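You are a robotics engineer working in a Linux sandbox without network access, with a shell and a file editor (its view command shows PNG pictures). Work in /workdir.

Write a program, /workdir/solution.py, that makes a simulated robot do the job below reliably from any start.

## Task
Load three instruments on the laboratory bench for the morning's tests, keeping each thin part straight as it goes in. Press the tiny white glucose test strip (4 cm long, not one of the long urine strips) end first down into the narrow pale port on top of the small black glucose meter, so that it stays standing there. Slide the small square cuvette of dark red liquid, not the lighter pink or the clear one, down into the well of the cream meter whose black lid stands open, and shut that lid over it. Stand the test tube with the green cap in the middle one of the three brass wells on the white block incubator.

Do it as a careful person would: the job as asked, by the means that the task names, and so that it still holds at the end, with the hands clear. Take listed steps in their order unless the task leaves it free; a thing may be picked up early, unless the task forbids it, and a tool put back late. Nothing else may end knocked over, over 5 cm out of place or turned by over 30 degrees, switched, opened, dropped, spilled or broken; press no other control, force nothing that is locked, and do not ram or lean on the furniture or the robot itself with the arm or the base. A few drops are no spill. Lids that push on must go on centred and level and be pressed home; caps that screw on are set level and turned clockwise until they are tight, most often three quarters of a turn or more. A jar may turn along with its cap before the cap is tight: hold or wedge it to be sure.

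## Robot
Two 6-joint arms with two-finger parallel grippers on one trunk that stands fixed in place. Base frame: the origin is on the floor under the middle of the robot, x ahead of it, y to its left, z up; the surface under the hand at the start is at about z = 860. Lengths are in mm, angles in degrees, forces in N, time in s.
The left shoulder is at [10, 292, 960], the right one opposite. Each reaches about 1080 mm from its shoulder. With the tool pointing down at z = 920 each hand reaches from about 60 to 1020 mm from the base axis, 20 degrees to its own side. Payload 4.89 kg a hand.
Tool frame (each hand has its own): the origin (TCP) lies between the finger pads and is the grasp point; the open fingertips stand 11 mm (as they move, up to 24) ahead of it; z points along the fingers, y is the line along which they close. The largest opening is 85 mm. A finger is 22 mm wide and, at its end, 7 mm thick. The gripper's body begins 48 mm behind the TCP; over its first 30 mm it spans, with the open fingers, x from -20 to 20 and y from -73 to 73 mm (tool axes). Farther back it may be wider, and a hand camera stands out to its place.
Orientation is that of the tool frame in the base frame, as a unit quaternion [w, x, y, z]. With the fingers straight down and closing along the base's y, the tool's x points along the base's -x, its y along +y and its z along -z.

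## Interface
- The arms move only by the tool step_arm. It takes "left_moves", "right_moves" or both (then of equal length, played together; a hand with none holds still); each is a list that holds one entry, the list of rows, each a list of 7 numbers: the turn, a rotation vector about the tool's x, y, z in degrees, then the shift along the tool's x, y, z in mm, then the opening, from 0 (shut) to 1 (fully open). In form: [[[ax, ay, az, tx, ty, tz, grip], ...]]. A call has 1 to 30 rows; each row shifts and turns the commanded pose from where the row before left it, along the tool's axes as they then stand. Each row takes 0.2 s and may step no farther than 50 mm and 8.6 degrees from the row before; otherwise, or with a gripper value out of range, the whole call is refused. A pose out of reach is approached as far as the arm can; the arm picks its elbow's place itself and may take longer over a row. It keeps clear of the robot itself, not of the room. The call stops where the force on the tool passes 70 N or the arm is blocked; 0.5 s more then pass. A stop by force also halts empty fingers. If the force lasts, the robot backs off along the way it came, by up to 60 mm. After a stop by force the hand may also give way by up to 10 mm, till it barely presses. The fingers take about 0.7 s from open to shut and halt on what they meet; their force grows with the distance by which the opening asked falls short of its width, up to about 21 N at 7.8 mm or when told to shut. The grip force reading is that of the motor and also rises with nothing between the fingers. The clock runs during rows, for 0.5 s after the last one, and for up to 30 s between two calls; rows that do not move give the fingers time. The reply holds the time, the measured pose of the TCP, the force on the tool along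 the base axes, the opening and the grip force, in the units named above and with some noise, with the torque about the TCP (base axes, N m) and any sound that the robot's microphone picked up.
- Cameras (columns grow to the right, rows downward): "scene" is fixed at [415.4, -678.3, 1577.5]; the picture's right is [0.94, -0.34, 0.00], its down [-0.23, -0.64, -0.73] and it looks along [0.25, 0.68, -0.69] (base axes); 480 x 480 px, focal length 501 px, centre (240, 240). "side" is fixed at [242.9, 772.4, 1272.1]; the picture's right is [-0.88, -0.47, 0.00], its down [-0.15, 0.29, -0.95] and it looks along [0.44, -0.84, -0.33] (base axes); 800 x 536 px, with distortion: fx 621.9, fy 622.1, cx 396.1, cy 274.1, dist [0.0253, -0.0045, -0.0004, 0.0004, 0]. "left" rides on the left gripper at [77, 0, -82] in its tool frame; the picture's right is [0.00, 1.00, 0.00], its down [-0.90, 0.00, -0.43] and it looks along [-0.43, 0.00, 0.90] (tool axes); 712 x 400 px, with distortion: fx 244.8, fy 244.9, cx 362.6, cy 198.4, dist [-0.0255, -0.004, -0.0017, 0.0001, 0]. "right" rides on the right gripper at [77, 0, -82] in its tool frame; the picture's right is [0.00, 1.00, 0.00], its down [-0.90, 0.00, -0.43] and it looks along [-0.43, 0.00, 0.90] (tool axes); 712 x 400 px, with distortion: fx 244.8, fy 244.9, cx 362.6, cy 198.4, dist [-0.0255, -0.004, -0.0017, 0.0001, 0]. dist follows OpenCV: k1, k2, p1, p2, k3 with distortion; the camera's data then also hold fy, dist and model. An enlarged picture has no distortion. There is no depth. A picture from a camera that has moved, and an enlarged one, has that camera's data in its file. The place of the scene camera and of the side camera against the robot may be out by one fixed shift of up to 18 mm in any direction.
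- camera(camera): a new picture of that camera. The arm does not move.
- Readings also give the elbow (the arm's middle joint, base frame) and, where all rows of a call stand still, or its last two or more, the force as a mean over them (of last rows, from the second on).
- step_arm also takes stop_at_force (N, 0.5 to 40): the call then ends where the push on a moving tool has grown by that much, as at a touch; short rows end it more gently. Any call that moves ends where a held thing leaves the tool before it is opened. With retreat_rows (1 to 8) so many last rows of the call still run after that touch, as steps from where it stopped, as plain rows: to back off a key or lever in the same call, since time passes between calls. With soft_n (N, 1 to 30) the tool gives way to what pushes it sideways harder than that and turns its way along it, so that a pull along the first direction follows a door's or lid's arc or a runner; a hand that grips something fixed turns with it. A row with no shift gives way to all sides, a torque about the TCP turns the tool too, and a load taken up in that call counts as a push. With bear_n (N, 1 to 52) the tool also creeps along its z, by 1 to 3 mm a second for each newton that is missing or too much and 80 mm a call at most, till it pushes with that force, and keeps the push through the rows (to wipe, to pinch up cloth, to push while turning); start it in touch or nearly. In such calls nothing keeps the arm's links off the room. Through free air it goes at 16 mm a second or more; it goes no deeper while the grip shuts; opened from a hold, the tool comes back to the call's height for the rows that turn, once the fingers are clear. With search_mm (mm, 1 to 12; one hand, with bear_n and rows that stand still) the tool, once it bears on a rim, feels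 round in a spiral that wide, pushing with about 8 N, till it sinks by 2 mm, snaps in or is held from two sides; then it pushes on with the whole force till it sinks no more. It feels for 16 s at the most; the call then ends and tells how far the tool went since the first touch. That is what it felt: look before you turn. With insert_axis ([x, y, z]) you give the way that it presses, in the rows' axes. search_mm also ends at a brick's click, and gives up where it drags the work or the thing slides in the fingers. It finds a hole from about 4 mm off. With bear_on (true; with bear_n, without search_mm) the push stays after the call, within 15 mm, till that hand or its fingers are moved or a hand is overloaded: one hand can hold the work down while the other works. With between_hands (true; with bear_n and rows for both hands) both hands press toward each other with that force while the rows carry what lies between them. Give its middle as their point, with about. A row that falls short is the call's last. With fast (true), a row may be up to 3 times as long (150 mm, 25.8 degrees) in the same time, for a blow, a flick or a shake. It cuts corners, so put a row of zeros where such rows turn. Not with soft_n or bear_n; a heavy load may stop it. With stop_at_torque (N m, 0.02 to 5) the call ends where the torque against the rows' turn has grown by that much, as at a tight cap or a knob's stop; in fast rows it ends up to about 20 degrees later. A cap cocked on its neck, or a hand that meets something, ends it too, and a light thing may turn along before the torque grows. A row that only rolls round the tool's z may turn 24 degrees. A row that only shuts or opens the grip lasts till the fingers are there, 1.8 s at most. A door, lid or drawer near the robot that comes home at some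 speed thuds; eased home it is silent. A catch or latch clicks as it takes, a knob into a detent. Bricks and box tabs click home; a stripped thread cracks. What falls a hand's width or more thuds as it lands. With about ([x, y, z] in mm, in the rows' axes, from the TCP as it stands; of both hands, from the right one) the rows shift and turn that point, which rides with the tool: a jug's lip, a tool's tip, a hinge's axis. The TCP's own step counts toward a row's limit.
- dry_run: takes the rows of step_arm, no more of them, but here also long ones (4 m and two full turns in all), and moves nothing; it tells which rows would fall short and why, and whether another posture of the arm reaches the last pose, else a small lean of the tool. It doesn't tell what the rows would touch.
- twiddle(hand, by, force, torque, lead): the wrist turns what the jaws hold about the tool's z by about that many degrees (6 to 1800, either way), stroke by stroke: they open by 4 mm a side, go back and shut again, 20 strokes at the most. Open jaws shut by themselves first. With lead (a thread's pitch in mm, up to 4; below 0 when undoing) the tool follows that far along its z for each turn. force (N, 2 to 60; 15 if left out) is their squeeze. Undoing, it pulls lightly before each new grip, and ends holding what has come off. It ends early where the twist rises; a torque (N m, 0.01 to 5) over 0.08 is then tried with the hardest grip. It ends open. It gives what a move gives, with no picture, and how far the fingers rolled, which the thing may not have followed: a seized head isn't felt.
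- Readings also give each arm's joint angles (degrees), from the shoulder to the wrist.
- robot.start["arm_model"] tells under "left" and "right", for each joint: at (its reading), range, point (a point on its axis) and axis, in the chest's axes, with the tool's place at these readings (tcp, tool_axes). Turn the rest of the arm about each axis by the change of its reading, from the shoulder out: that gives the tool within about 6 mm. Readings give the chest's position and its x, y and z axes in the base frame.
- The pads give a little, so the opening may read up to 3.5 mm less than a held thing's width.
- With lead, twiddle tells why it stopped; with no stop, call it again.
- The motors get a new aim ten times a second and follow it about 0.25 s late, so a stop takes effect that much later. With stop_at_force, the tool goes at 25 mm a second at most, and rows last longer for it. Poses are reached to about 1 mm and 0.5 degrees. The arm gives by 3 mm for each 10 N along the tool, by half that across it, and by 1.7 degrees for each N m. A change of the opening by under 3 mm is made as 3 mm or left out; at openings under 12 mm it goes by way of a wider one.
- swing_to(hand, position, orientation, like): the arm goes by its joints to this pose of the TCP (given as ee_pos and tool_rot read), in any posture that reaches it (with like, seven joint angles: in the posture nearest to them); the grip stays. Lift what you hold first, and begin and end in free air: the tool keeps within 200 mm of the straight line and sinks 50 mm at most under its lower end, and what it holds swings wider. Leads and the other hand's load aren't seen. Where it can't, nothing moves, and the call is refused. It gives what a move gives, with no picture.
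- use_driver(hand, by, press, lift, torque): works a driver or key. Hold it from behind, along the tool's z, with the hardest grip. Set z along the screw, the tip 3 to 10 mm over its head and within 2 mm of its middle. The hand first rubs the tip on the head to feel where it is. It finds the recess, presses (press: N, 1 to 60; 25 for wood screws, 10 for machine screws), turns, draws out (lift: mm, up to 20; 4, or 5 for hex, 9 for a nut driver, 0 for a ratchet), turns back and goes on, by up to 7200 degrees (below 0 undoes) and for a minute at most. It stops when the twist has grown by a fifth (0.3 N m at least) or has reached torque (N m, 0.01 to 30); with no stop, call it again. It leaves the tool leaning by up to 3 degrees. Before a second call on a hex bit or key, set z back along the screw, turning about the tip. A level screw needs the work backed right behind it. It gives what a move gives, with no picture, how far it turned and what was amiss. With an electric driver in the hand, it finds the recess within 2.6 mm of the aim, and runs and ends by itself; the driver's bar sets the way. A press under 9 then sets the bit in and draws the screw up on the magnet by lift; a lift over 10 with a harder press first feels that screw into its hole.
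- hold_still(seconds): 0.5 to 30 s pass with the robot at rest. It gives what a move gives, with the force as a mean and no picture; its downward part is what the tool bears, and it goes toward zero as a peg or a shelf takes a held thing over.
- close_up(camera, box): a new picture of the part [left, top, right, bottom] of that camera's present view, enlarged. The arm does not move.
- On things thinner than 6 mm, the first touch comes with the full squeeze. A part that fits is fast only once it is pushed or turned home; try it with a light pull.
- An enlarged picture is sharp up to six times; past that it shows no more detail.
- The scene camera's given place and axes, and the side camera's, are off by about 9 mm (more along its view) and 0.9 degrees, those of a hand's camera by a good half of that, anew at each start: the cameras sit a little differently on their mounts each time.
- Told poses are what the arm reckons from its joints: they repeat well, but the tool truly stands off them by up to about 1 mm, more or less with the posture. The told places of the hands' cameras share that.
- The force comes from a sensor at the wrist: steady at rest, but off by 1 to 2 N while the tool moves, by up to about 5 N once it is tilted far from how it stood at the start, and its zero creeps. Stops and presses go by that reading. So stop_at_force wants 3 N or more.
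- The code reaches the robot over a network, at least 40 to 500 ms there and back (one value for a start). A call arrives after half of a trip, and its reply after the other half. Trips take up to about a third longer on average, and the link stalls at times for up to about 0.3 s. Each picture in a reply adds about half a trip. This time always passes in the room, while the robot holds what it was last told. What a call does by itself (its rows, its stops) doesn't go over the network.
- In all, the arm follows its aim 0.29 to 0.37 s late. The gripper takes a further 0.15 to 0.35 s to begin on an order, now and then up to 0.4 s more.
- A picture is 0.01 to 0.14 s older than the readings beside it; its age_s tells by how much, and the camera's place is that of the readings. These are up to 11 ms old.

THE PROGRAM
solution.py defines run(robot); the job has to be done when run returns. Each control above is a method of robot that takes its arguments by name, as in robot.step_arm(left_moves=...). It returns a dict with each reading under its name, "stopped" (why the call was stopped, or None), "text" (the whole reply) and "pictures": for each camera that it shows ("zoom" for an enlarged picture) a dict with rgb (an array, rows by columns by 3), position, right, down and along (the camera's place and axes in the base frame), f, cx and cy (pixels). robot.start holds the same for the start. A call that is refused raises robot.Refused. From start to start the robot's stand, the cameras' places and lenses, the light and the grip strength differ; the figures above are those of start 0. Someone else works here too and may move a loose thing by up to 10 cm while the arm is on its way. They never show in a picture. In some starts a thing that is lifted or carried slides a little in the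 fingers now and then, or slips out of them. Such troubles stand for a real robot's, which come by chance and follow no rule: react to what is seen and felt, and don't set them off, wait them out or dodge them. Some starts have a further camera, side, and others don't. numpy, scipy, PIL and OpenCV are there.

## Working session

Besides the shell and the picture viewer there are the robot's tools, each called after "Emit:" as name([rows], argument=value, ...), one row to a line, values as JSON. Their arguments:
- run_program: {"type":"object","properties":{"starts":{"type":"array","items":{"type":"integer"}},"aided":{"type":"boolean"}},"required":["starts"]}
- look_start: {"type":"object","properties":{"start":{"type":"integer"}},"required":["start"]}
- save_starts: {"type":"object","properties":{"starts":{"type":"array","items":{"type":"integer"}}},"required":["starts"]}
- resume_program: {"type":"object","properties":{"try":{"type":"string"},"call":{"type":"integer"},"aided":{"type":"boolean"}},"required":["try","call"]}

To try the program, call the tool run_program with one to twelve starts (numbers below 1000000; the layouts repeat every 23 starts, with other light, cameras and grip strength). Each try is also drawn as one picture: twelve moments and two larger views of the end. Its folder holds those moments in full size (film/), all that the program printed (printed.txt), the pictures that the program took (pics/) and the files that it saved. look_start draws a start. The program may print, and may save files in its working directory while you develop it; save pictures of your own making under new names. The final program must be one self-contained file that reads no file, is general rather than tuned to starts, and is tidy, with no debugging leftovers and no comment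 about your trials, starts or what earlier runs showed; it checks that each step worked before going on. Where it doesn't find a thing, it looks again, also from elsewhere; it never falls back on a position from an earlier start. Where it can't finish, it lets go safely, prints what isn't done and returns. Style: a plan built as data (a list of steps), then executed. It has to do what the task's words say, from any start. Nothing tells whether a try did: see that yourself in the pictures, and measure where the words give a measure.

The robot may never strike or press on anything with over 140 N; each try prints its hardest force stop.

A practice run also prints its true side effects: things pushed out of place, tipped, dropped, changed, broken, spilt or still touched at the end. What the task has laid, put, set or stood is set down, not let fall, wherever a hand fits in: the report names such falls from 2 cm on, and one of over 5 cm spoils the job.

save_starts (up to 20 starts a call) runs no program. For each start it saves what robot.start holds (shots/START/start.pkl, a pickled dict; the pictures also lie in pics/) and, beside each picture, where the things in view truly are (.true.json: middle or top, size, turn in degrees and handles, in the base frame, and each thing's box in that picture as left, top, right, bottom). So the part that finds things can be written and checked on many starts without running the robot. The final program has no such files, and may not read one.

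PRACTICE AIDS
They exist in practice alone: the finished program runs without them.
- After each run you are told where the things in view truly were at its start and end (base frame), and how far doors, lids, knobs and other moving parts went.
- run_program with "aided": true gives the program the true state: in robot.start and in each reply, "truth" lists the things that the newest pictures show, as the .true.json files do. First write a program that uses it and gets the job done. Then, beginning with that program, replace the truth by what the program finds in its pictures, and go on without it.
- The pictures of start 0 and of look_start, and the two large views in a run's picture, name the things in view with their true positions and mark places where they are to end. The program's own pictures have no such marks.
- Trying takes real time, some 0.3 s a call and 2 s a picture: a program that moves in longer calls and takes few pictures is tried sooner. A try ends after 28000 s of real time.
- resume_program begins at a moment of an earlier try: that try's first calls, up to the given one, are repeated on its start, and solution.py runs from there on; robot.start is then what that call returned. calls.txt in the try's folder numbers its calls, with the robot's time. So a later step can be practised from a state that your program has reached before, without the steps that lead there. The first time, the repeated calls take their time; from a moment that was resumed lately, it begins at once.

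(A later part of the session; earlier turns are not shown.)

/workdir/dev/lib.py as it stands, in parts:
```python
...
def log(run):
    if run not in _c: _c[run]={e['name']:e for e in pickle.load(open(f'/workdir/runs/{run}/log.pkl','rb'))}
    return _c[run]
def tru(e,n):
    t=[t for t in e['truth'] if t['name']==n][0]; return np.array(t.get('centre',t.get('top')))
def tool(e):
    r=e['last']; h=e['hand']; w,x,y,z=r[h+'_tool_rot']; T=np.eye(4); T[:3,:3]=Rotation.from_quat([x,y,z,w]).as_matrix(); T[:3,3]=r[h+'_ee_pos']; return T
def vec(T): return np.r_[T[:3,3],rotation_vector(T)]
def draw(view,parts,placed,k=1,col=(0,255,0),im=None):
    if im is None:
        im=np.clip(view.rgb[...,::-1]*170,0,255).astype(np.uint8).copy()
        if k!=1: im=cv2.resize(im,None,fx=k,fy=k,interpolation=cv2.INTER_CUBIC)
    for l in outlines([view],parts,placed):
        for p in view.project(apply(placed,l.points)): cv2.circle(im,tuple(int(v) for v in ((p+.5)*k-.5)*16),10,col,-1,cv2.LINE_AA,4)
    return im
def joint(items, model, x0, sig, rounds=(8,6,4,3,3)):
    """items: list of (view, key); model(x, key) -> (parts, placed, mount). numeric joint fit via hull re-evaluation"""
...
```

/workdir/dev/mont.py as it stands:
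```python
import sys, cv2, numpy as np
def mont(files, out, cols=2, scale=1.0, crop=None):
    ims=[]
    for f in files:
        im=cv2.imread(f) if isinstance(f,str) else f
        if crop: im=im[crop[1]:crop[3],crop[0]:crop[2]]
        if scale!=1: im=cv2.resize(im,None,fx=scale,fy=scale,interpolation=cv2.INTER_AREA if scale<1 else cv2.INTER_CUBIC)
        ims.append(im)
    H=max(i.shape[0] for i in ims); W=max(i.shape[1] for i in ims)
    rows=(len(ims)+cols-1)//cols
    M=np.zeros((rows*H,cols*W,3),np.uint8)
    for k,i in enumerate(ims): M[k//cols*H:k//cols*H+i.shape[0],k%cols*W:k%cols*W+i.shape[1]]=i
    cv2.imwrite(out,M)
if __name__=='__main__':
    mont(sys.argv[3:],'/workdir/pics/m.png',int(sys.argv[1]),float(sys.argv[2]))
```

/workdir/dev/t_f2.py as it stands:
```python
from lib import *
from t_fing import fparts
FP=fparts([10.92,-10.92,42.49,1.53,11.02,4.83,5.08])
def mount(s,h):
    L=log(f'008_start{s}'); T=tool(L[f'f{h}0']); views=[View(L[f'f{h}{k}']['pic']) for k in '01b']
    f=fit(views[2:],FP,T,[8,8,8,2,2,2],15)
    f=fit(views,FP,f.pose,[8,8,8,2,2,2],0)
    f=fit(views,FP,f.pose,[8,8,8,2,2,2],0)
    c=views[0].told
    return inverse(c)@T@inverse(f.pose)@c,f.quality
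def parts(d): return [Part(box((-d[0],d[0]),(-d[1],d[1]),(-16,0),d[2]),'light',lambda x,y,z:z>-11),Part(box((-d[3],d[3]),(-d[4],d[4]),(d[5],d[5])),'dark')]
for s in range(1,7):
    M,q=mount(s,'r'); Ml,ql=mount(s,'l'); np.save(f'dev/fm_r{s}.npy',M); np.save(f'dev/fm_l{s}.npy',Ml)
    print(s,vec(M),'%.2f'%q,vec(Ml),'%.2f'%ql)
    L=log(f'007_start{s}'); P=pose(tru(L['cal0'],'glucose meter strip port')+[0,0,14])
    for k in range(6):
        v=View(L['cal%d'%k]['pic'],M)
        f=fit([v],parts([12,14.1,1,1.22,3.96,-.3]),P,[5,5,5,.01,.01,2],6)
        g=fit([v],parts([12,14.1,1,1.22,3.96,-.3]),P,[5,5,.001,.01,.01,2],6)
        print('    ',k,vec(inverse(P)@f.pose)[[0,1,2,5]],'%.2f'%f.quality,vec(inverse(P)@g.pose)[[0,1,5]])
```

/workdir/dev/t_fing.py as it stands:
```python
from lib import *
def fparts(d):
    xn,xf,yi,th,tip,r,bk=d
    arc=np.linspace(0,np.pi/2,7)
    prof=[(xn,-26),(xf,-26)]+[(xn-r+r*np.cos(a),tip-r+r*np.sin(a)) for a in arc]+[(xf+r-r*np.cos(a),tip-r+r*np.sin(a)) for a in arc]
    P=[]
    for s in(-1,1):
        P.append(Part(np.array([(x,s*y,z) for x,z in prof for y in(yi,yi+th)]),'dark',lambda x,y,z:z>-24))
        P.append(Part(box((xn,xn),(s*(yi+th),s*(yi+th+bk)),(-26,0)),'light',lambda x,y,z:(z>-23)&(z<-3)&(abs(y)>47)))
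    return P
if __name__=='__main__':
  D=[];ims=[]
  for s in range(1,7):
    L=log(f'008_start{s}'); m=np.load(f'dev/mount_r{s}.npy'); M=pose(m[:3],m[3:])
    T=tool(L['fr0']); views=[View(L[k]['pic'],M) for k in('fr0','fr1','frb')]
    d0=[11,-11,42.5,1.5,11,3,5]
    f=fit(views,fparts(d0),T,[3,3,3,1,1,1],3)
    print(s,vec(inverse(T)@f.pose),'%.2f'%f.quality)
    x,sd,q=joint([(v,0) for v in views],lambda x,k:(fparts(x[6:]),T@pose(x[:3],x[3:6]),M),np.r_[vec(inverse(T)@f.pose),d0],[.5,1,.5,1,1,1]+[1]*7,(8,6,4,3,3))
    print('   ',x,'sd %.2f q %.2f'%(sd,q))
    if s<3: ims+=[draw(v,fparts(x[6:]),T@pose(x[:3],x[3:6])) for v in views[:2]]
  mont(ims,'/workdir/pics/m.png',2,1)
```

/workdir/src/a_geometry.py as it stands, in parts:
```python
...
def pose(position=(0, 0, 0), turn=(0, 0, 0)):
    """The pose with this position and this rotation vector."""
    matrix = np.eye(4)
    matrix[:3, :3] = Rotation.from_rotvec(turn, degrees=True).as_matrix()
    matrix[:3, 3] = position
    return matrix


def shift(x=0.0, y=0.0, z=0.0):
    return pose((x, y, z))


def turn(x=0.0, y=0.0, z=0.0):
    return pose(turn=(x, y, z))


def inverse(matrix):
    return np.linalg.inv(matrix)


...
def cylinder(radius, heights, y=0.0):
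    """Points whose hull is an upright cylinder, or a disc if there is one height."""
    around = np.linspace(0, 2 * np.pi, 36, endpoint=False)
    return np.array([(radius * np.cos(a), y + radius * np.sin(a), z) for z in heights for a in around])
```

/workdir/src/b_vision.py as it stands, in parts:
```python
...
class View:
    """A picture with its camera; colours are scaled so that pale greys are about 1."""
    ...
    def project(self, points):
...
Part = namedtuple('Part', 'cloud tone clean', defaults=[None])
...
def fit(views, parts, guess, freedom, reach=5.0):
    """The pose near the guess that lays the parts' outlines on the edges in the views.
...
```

View /workdir/pics/m.png

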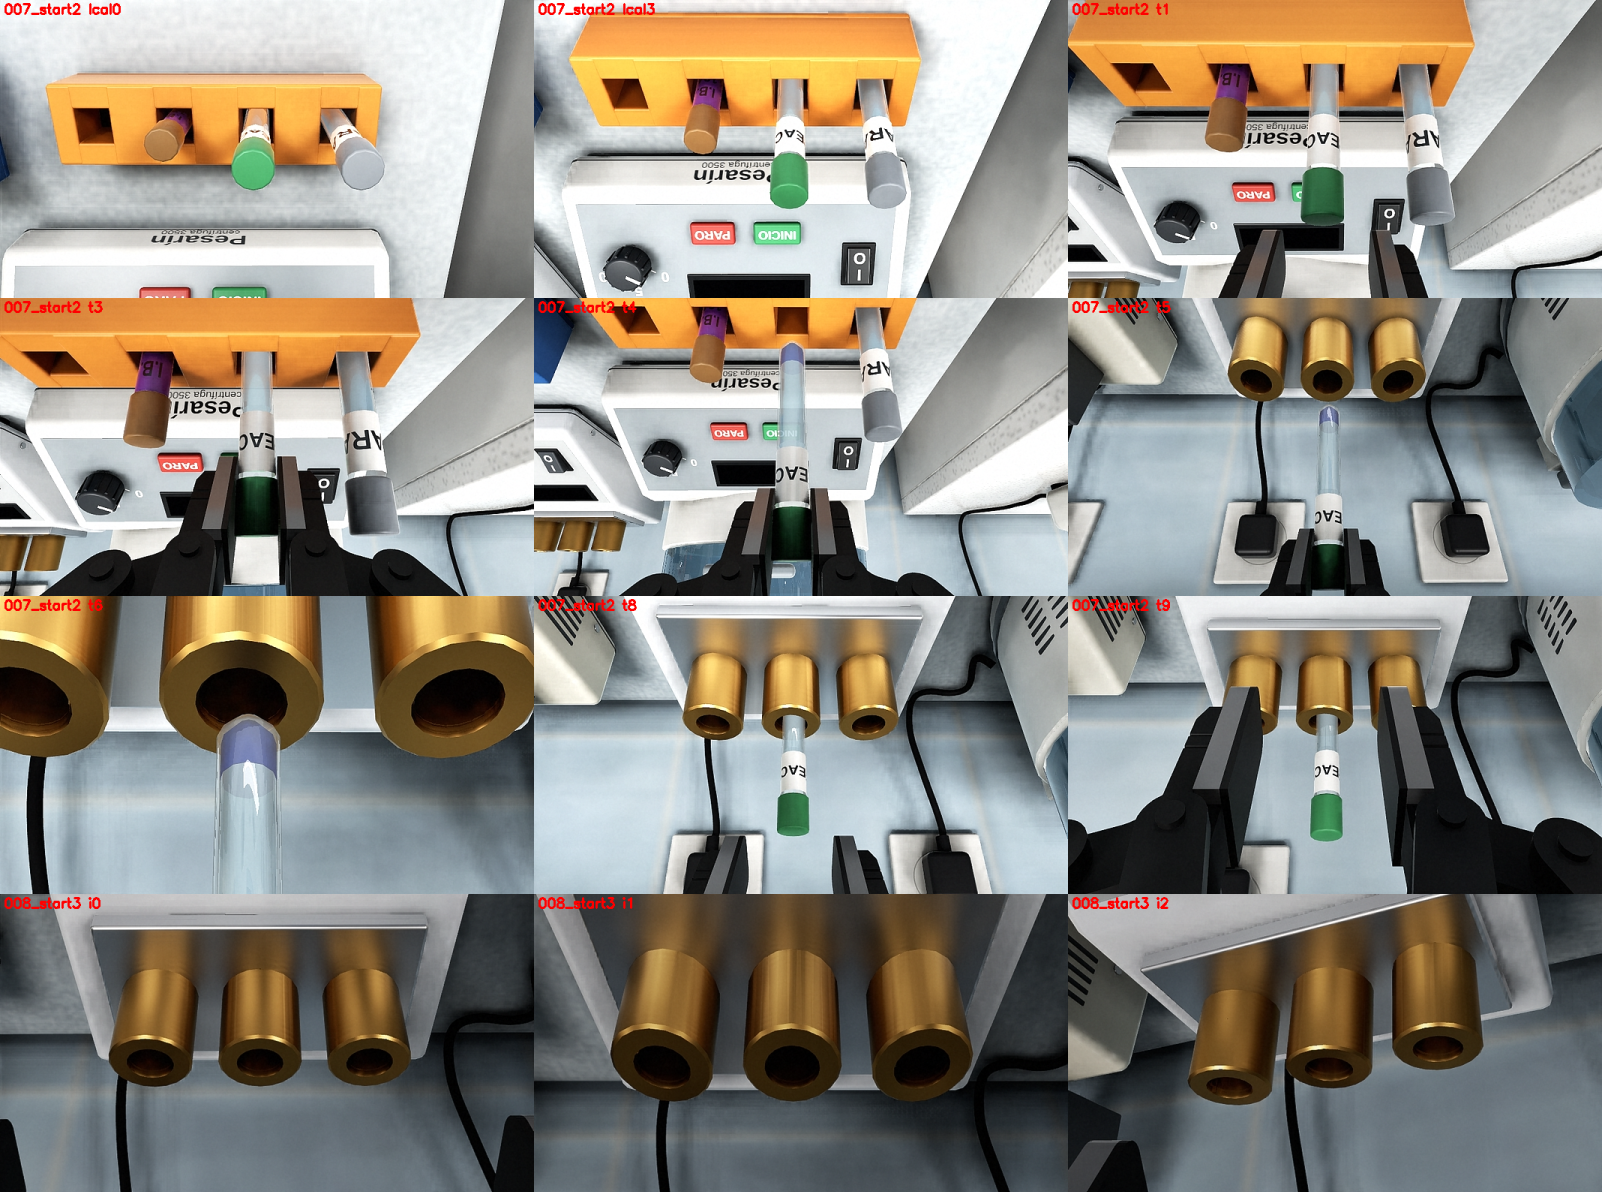

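```bash
cd /workdir; cat >> dev/lib.py <<'EOF'
def fview(run,name):
    e=log(run)[name]; s=int(run.split('start')[1]); return View(e['pic'],np.load(f'/workdir/dev/fm_{e["hand"][0]}{s}.npy'))
EOF
python3 - <<'EOF'
import re
s=open('/workdir/dev/t_f2.py').read()
s=s.replace("f=fit(views[2:],FP,T,[8,8,8,2,2,2],15)","f=max((fit(views[2:],FP,shift(*(views[0].told[:3,2]*d))@T,[8,8,8,2,2,2],15) for d in(-12,-6,0,6,12)),key=lambda f:f.quality)")
s=s[:s.index("    L=log(f'007")]
open('/workdir/dev/t_f2.py','w').write(s)
EOF
sed -i "s/^    'yellow'.*/&\n    'purple': lambda r, g, b: (r + 2 * b) \/ 3 - g,/" src/b_vision.py
time python3 dev/t_f2.py
cat > dev/t_dims.py <<'EOF'
from lib import *
def capsule(r,z0,z1):
    return np.vstack([cylinder(r*np.sin(a),[z0+r-r*np.cos(a)]) for a in np.linspace(.2,np.pi/2,5)]+[cylinder(r,[z1])])
M={
 'strip':('glucose strip',-20,'007',['cal1','s1','s2'],[.9,3.5,18,27],lambda d:[Part(box((-d[0],d[0]),(-d[1],d[1]),(d[2],d[3])),'purple')]),
 'cuv':('sample cuvette',-23,'007',['c1','c2'],[6.3,40,6.5,46],lambda d:[Part(box((-d[0],-d[0]),(-d[0],d[0]),(0,d[1])),'red',lambda x,y,z:z>22)]),
 'well':('haemoglobin meter cuvette well',0,'007',['w0','w1'],[28,28,0,20,8],lambda d:[Part(box((-d[0],d[0]),(-d[1],d[1]),(d[2],d[3]),1.0),'dark',lambda x,y,z:x<0),Part(box((-d[4],d[4]),(-d[4],d[4]),(d[3],d[3])),'dark')]),
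 'tube':('reagent tube',-50,'007',['lcal0','lcal1','lcal2','lcal3'],[8,82,100],lambda d:[Part(np.vstack([cylinder(d[0],[d[1],d[2]-1]),cylinder(d[0]-1,[d[2]])]),'green')]),
 'brass':('block incubator middle well',0,'008',['i0','i1','i2'],[15,37,37,9],lambda d:[Part(cylinder(d[0],[0,d[1]-1.5],y*d[2]),'yellow',lambda x,y,z:z>12) for y in(-1,0,1)]+[Part(cylinder(d[3],[d[1]],y*d[2]),'dark') for y in(-1,0,1)]),
}
ims=[]
for key in sys.argv[1:]:
    name,dz,run,names,d0,parts=M[key]
    for s in range(1,7):
        R=f'{run}_start{s}'; views=[fview(R,n) for n in names]; mt=inverse(views[0].told)@views[0].camera
        P=pose(tru(log(R)[names[0]],name)+[0,0,dz])
        x,sd,q=joint([(v,0) for v in views],lambda x,k:(parts(x[3:]),P@shift(*x[:3]),mt),np.r_[0,0,0,d0],[1,1,.05]+[3]*len(d0),(20,14,8,5,3,3))
        print(key,s,x,'sd %.2f q %.2f'%(sd,q))
        if s==1: ims+=[draw(v,parts(x[3:]),P@shift(*x[:3]),col=(255,255,0)) for v in views[:2]]
mont(ims,'/workdir/pics/m.png',3,.75)
EOF
python3 dev/t_dims.py strip cuv well tube brass
```

```text
1 [-0.43  0.16  4.28  0.35 -0.39 -0.59] 1.00 [-3.16  0.62  7.57 -0.29 -0.37  0.05] 1.00
2 [-2.    0.72  2.23  0.63 -0.01 -0.03] 1.00 [ 4.07 -0.05  7.23 -0.35  0.34 -0.03] 1.00
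3 [-0.99 -4.73  3.69  0.05 -0.39  0.53] 1.00 [ 2.29 -0.75  0.73  0.16  0.26  0.41] 1.00
4 [ 3.33 -0.56 -1.02 -0.13  0.16 -0.6 ] 1.00 [-0.29 -4.52  1.54 -0.26  0.05  0.25] 1.00
5 [ 1.25 -1.23 -1.66 -0.19  0.54  0.55] 1.00 [-0.08  0.53  4.29 -0.23  0.3  -0.16] 1.00
6 [ 0.79  3.33 12.16 -0.08 -0.14 -0.07] 1.00 [ 3.74  3.38  0.1  -0.31 -0.48  0.04] 1.00
strip 1 [ 0.05 -0.2   0.    1.02  3.47 18.75 27.21] sd 0.37 q 0.89
strip 2 [-0.55 -0.09 -0.    1.04  3.75 17.43 25.73] sd 0.17 q 0.99
strip 3 [-0.44 -0.57  0.    1.05  3.27 18.68 26.93] sd 0.50 q 0.97
strip 4 [-0.37 -0.2   0.    0.99  3.38 18.92 27.2 ] sd 0.45 q 1.00
strip 5 [-0.39 -0.41  0.    1.01  3.33 18.62 27.03] sd 0.88 q 0.78
strip 6 [ 0.3  -0.39 -0.    1.03  3.47 17.83 26.44] sd 0.50 q 0.98
cuv 1 [ 2.1   0.2  -0.    6.19 39.36  6.5  46.  ] sd 0.66 q 1.00
cuv 2 [ 0.85 -0.29 -0.    6.16 38.43  6.5  46.  ] sd 0.33 q 1.00
cuv 3 [ 1.58 -0.31 -0.    6.17 39.79  6.5  46.  ] sd 0.50 q 1.00
cuv 4 [ 1.06 -0.12 -0.    6.13 39.74  6.5  46.  ] sd 0.51 q 0.99
cuv 5 [ 0.85 -0.41 -0.    6.16 39.67  6.5  46.  ] sd 0.59 q 1.00
cuv 6 [ 1.73  0.1  -0.    6.24 39.18  6.5  46.  ] sd 0.37 q 1.00
well 1 [-0.67  0.14 -0.   29.08 29.58 -2.   20.1   8.  ] sd 0.67 q 1.00
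well 2 [-0.2  -0.39 -0.   28.88 29.81 -4.97 17.78  7.94] sd 0.24 q 1.00
well 3 [-0.22 -0.46 -0.   28.6  29.73 -2.87 19.9   7.91] sd 0.40 q 1.00
well 4 [ 0.86  0.02 -0.   29.27 29.86 -3.66 18.7   7.99] sd 0.43 q 1.00
well 5 [ 0.38 -0.3  -0.   28.88 29.85 -3.64 19.08  8.02] sd 0.20 q 1.00
well 6 [-0.25  0.03 -0.   28.55 29.78 -3.56 19.35  8.04] sd 0.17 q 1.00
tube 1 [  0.1    0.22   0.     7.71  82.55 100.  ] sd 0.36 q 1.00
tube 2 [ -0.3   -0.64   0.     7.72  83.23 100.93] sd 0.71 q 0.98
tube 3 [ -0.3   -0.09   0.     7.7   83.8  101.32] sd 0.83 q 0.94
tube 4 [  0.09   0.35   0.     7.7   83.67 101.34] sd 0.87 q 0.95
tube 5 [  0.35  -0.31   0.     7.62  83.37 100.98] sd 1.13 q 0.91
tube 6 [ -0.21  -0.77   0.     7.67  82.57 100.23] sd 0.87 q 0.86
brass 1 [ 0.23  0.1  -0.   16.43 36.44 43.99 15.64] sd 0.91 q 0.87
brass 2 [-0.02 -0.78 -0.   16.59 36.87 44.   15.75] sd 0.99 q 0.87
brass 3 [ 0.3  -0.25  0.   16.54 37.26 43.93 15.74] sd 0.93 q 0.87
brass 4 [ 0.93  0.22  0.   16.56 37.45 44.04 15.77] sd 1.11 q 0.83
brass 5 [ 0.52 -0.56  0.   16.35 37.6  43.91 15.67] sd 0.87 q 0.83
brass 6 [ 0.55 -0.89 -0.   16.65 35.85 44.19 15.76] sd 1.02 q 0.85
real	0m13.709s
user	0m12.613s
sys	0m0.505s
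```

View /workdir/pics/m.png

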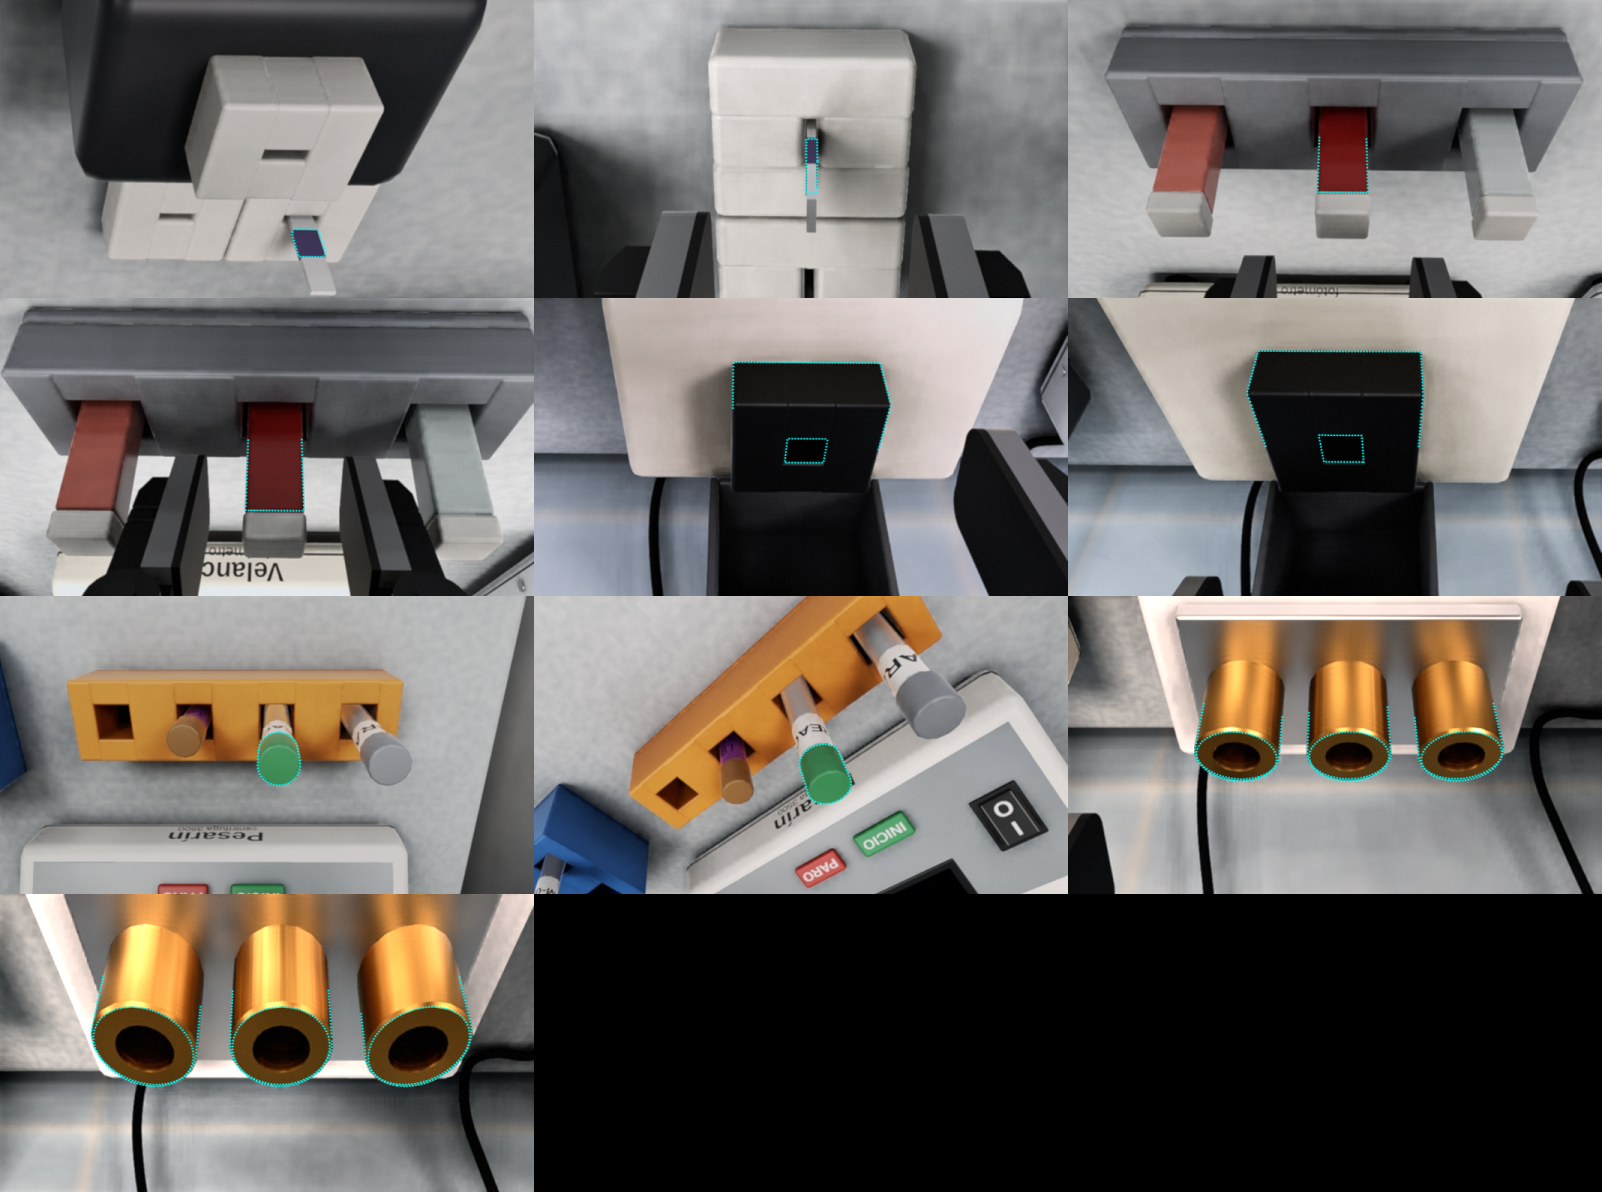

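```bash
cd /workdir
cat > dev/t_col.py <<'EOF'
from lib import *
def col(v,p,r=0):
    u=v.project(np.array(p,float)); sm=cv2.GaussianBlur(v.rgb,(0,0),1)
    return sm[int(round(u[1])),int(round(u[0]))]
for lab,name,off,run,pics in [('band','glucose strip',[-1,0,2.7],'008',['sv_r0','sv_r0z']),('red','sample cuvette',[-6,0,6],'008',['sv_r1','sv_r1z']),('pink','sample cuvette',[-6,-40,6],'008',['sv_r1','sv_r1z']),
   ('red','sample cuvette',[-6,0,6],'007',['c1']),('pink','sample cuvette',[-6,-40,6],'007',['c1']),('cap','sample cuvette',[0,0,23],'008',['sv_r1z']),
   ('green','reagent tube',[0,0,48],'008',['sv_l0','sv_l0z']),('brass','block incubator middle well',[-16,0,22],'008',['sv_l1','i0']),('port','glucose meter strip port',[6,7,14],'008',['sv_r0']),('gmeter','glucose meter strip port',[0,21,-1],'008',['sv_r0']),
   ('block','haemoglobin meter cuvette well',[-18,0,20],'008',['sv_r2']),('cream','haemoglobin meter cuvette well',[-18,50,0],'008',['sv_r2']),('lid','haemoglobin meter cuvette well',[0,0,52],'007',['l9'])]:
    for n in pics:
        print(lab,n,' '.join('(%d %d %d)'%tuple(100*col(fview(f'{run}_start{s}',n),tru(log(f'{run}_start{s}')[n],name)+off)) for s in range(1,7)))
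EOF
python3 dev/t_col.py
```

```text
band sv_r0 (33 30 35) (39 37 44) (25 23 31) (41 38 44) (33 30 38) (28 24 34)
band sv_r0z (26 22 34) (30 26 40) (18 14 27) (24 20 33) (25 21 34) (20 17 30)
red sv_r1 (50 15 14) (58 24 23) (45 5 5) (54 21 20) (53 18 17) (45 7 5)
red sv_r1z (72 21 21) (72 23 23) (59 9 8) (70 21 20) (69 23 22) (60 12 11)
pink sv_r1 (74 42 39) (84 51 46) (69 34 29) (76 40 35) (76 42 38) (64 31 27)
pink sv_r1z (98 54 48) (101 57 52) (88 43 37) (99 55 48) (98 56 50) (85 44 37)
red c1 (61 13 11) (66 15 14) (62 10 10) (61 12 10) (61 13 11) (57 10 9)
pink c1 (90 48 41) (94 51 44) (92 48 41) (95 51 45) (92 49 43) (84 42 36)
cap sv_r1z (132 128 125) (127 122 120) (121 117 112) (131 127 124) (122 119 117) (118 115 112)
green sv_l0 (34 76 46) (39 86 52) (27 65 37) (33 76 46) (34 76 46) (30 70 40)
green sv_l0z (36 81 48) (35 79 47) (26 64 37) (36 81 48) (35 79 47) (29 69 39)
brass sv_l1 (128 95 47) (127 92 45) (108 73 32) (119 87 43) (120 86 42) (106 73 34)
brass i0 (122 80 35) (115 75 32) (120 78 33) (126 83 37) (117 78 35) (115 74 31)
port sv_r0 (106 103 101) (112 109 107) (99 97 94) (107 104 100) (111 108 105) (100 97 94)
gmeter sv_r0 (9 10 11) (12 13 14) (5 6 6) (8 9 10) (11 12 13) (6 7 7)
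block sv_r2 (2 2 2) (3 3 3) (3 4 4) (3 2 3) (4 3 4) (3 4 4)
cream sv_r2 (115 108 97) (133 123 113) (138 127 116) (115 107 97) (132 122 115) (135 124 114)
lid l9 (50 50 52) (49 50 51) (49 50 52) (50 51 53) (51 51 53) (46 46 47)
```

```bash
cd /workdir
cat > dev/t_d2.py <<'EOF'
from lib import *
import json
def capsule(r,z0,z1):
    return np.vstack([cylinder(r*np.sin(a),[z0+r-r*np.cos(a)]) for a in np.linspace(.2,np.pi/2,5)]+[cylinder(r,[z1])])
ims=[]
for s in (1,2,3,4,6):
    R=f'007_start{s}'; L=log(R)
    if s==1: print(np.std([vec(inverse(tool(e))@View(e['pic']).told) for e in L.values() if e['hand']=='right'],0), L['s1']['pic']['position'],L['s1']['pic']['right'],L['s1']['last']['right_tool_rot'])
    v0,v9=fview(R,'l0'),fview(R,'l9'); mt=inverse(v0.told)@v0.camera
    W={k:pose(tru(L[n],'haemoglobin meter cuvette well')) for k,n in((95,'l0'),(0,'l9'))}
    def model(x,a):
        P=[Part(box((x[0],x[1]),(-x[2],x[2]),(x[3],x[4]),1),'dark',(lambda x,y,z:(x<-25)&(abs(y)>26)) if a else None)]
        if a: P.append(Part(box((x[5],-88),(-22,22),(x[6],x[7]),.5),'dark',lambda x,y,z:x<-97))
        return P,W[a]@shift(43,x[8],0)@turn(y=a),mt
    x,sd,q=joint([(v0,95),(v9,0)],model,[-86,-2,37,0,50,-110,43,50,0],[3]*9,(20,14,8,5,3,3)); print('lid',s,x,'%.2f %.2f'%(sd,q))
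    if s==2: ims+=[draw(v,*model(x,a)[:2],col=(255,255,0)) for v,a in((v0,95),(v9,0))]
    vs=[fview(R,n) for n in('c4','c5','c6')]; Ps=[tool(L[n])@inverse(tool(L['c2']))@pose(tru(L['c2'],'sample cuvette')-[0,0,23]) for n in('c4','c5','c6')]
    def model(x,k): return [Part(box((-x[0],-x[0]),(-x[0],x[0]),(x[1],x[2])),'red')],Ps[k]@shift(0,x[3],0),mt
    x,sd,q=joint([(v,k) for k,v in enumerate(vs)],model,[6.2,0,39,0],[3]*4,(20,14,8,5,3,3)); print('cuv',s,x,'%.2f %.2f'%(sd,q))
    if s==2: ims+=[draw(vs[1],*model(x,1)[:2],col=(255,255,0))]
    vs=[fview(R,n) for n in('t5','t6')]; mt=inverse(vs[0].told)@vs[0].camera; Ps=[tool(L[n])@inverse(tool(L['t3']))@pose(tru(L['t3'],'reagent tube')-[0,0,50]) for n in('t5','t6')]
    def model(x,k): return [Part(capsule(x[0],x[1],x[2]),'purple',lambda x,y,z:z<12)],Ps[k]@shift(0,x[3],0),mt
    x,sd,q=joint([(v,k) for k,v in enumerate(vs)],model,[5.3,2,14,0],[3]*4,(20,14,8,5,3,3)); print('liq',s,x,'%.2f %.2f'%(sd,q))
    if s==2: ims+=[draw(vs[1],*model(x,1)[:2],col=(255,255,0))]
mont(ims,'/workdir/pics/m.png',2,.75)
names={}
for f in glob.glob('shots/0/pics/*.true.json')+glob.glob('shots/0/*.true.json'):
    j=json.load(open(f)); j=j if isinstance(j,list) else j.get('things',j)
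    for t in j: names[t['name']]=(t.get('centre',t.get('top')),t.get('size'))
print({k:v for k,v in names.items() if 'centrif' in k or 'incub' in k or 'haemo' in k or 'stand' in k})
EOF
python3 dev/t_d2.py
```

```text
[0.17 0.19 0.14 0.08 0.04 0.05] [ 639.5 -353.  1023.4] [1. 0. 0.] [0.0, 0.707, 0.707, 0.001]
lid 1 [ -82.65   -1.76   39.87   -0.15   54.2  -106.68   44.98   50.     -0.19] 0.30 0.96
cuv 1 [ 6.11  0.03 38.41 -0.02] 0.79 0.77
liq 1 [ 5.36  1.01 14.   -0.22] 0.72 0.95
lid 2 [ -80.57   -0.11   40.21   -3.56   51.83 -106.65   51.04   50.22    0.62] 0.22 0.97
cuv 2 [ 6.2  -0.69 38.49 -0.09] 1.10 0.92
liq 2 [ 5.49  0.98 14.   -0.32] 1.08 0.90
lid 3 [ -82.52   -0.94   39.89   -0.01   54.23 -109.     44.51   50.     -0.47] 0.37 0.93
cuv 3 [ 6.18  0.75 39.55 -0.09] 0.95 0.80
liq 3 [ 5.47  2.09 14.    0.68] 0.59 0.90
lid 4 [ -82.68   -2.33   39.8    -0.64   53.81 -108.43   44.61   50.      0.06] 0.31 1.00
cuv 4 [ 6.15  1.18 39.85 -0.42] 0.95 0.93
liq 4 [ 5.35  1.44 14.   -0.1 ] 1.02 0.81
lid 6 [ -82.21   -1.66   39.8    -0.72   53.67 -106.2    44.41   49.73   -0.04] 0.14 0.97
cuv 6 [ 6.2   0.54 39.42 -0.8 ] 0.74 0.92
liq 6 [ 5.44  1.57 14.   -0.07] 0.84 0.98
{'haemoglobin meter cuvette well': ([905.0, -80.0, 932.0], [16.0, 16.0]), 'haemoglobin meter lid': ([986.0, -80.0, 977.0], None), 'block incubator middle well': ([905.0, 150.0, 948.0], [18.0, 18.0]), 'cuvette stand': ([610.0, -60.0, 870.0], [120.0, 40.0, 20.0]), 'block incubator heat dial': ([768.0, 108.0, 919.0], None)}
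```

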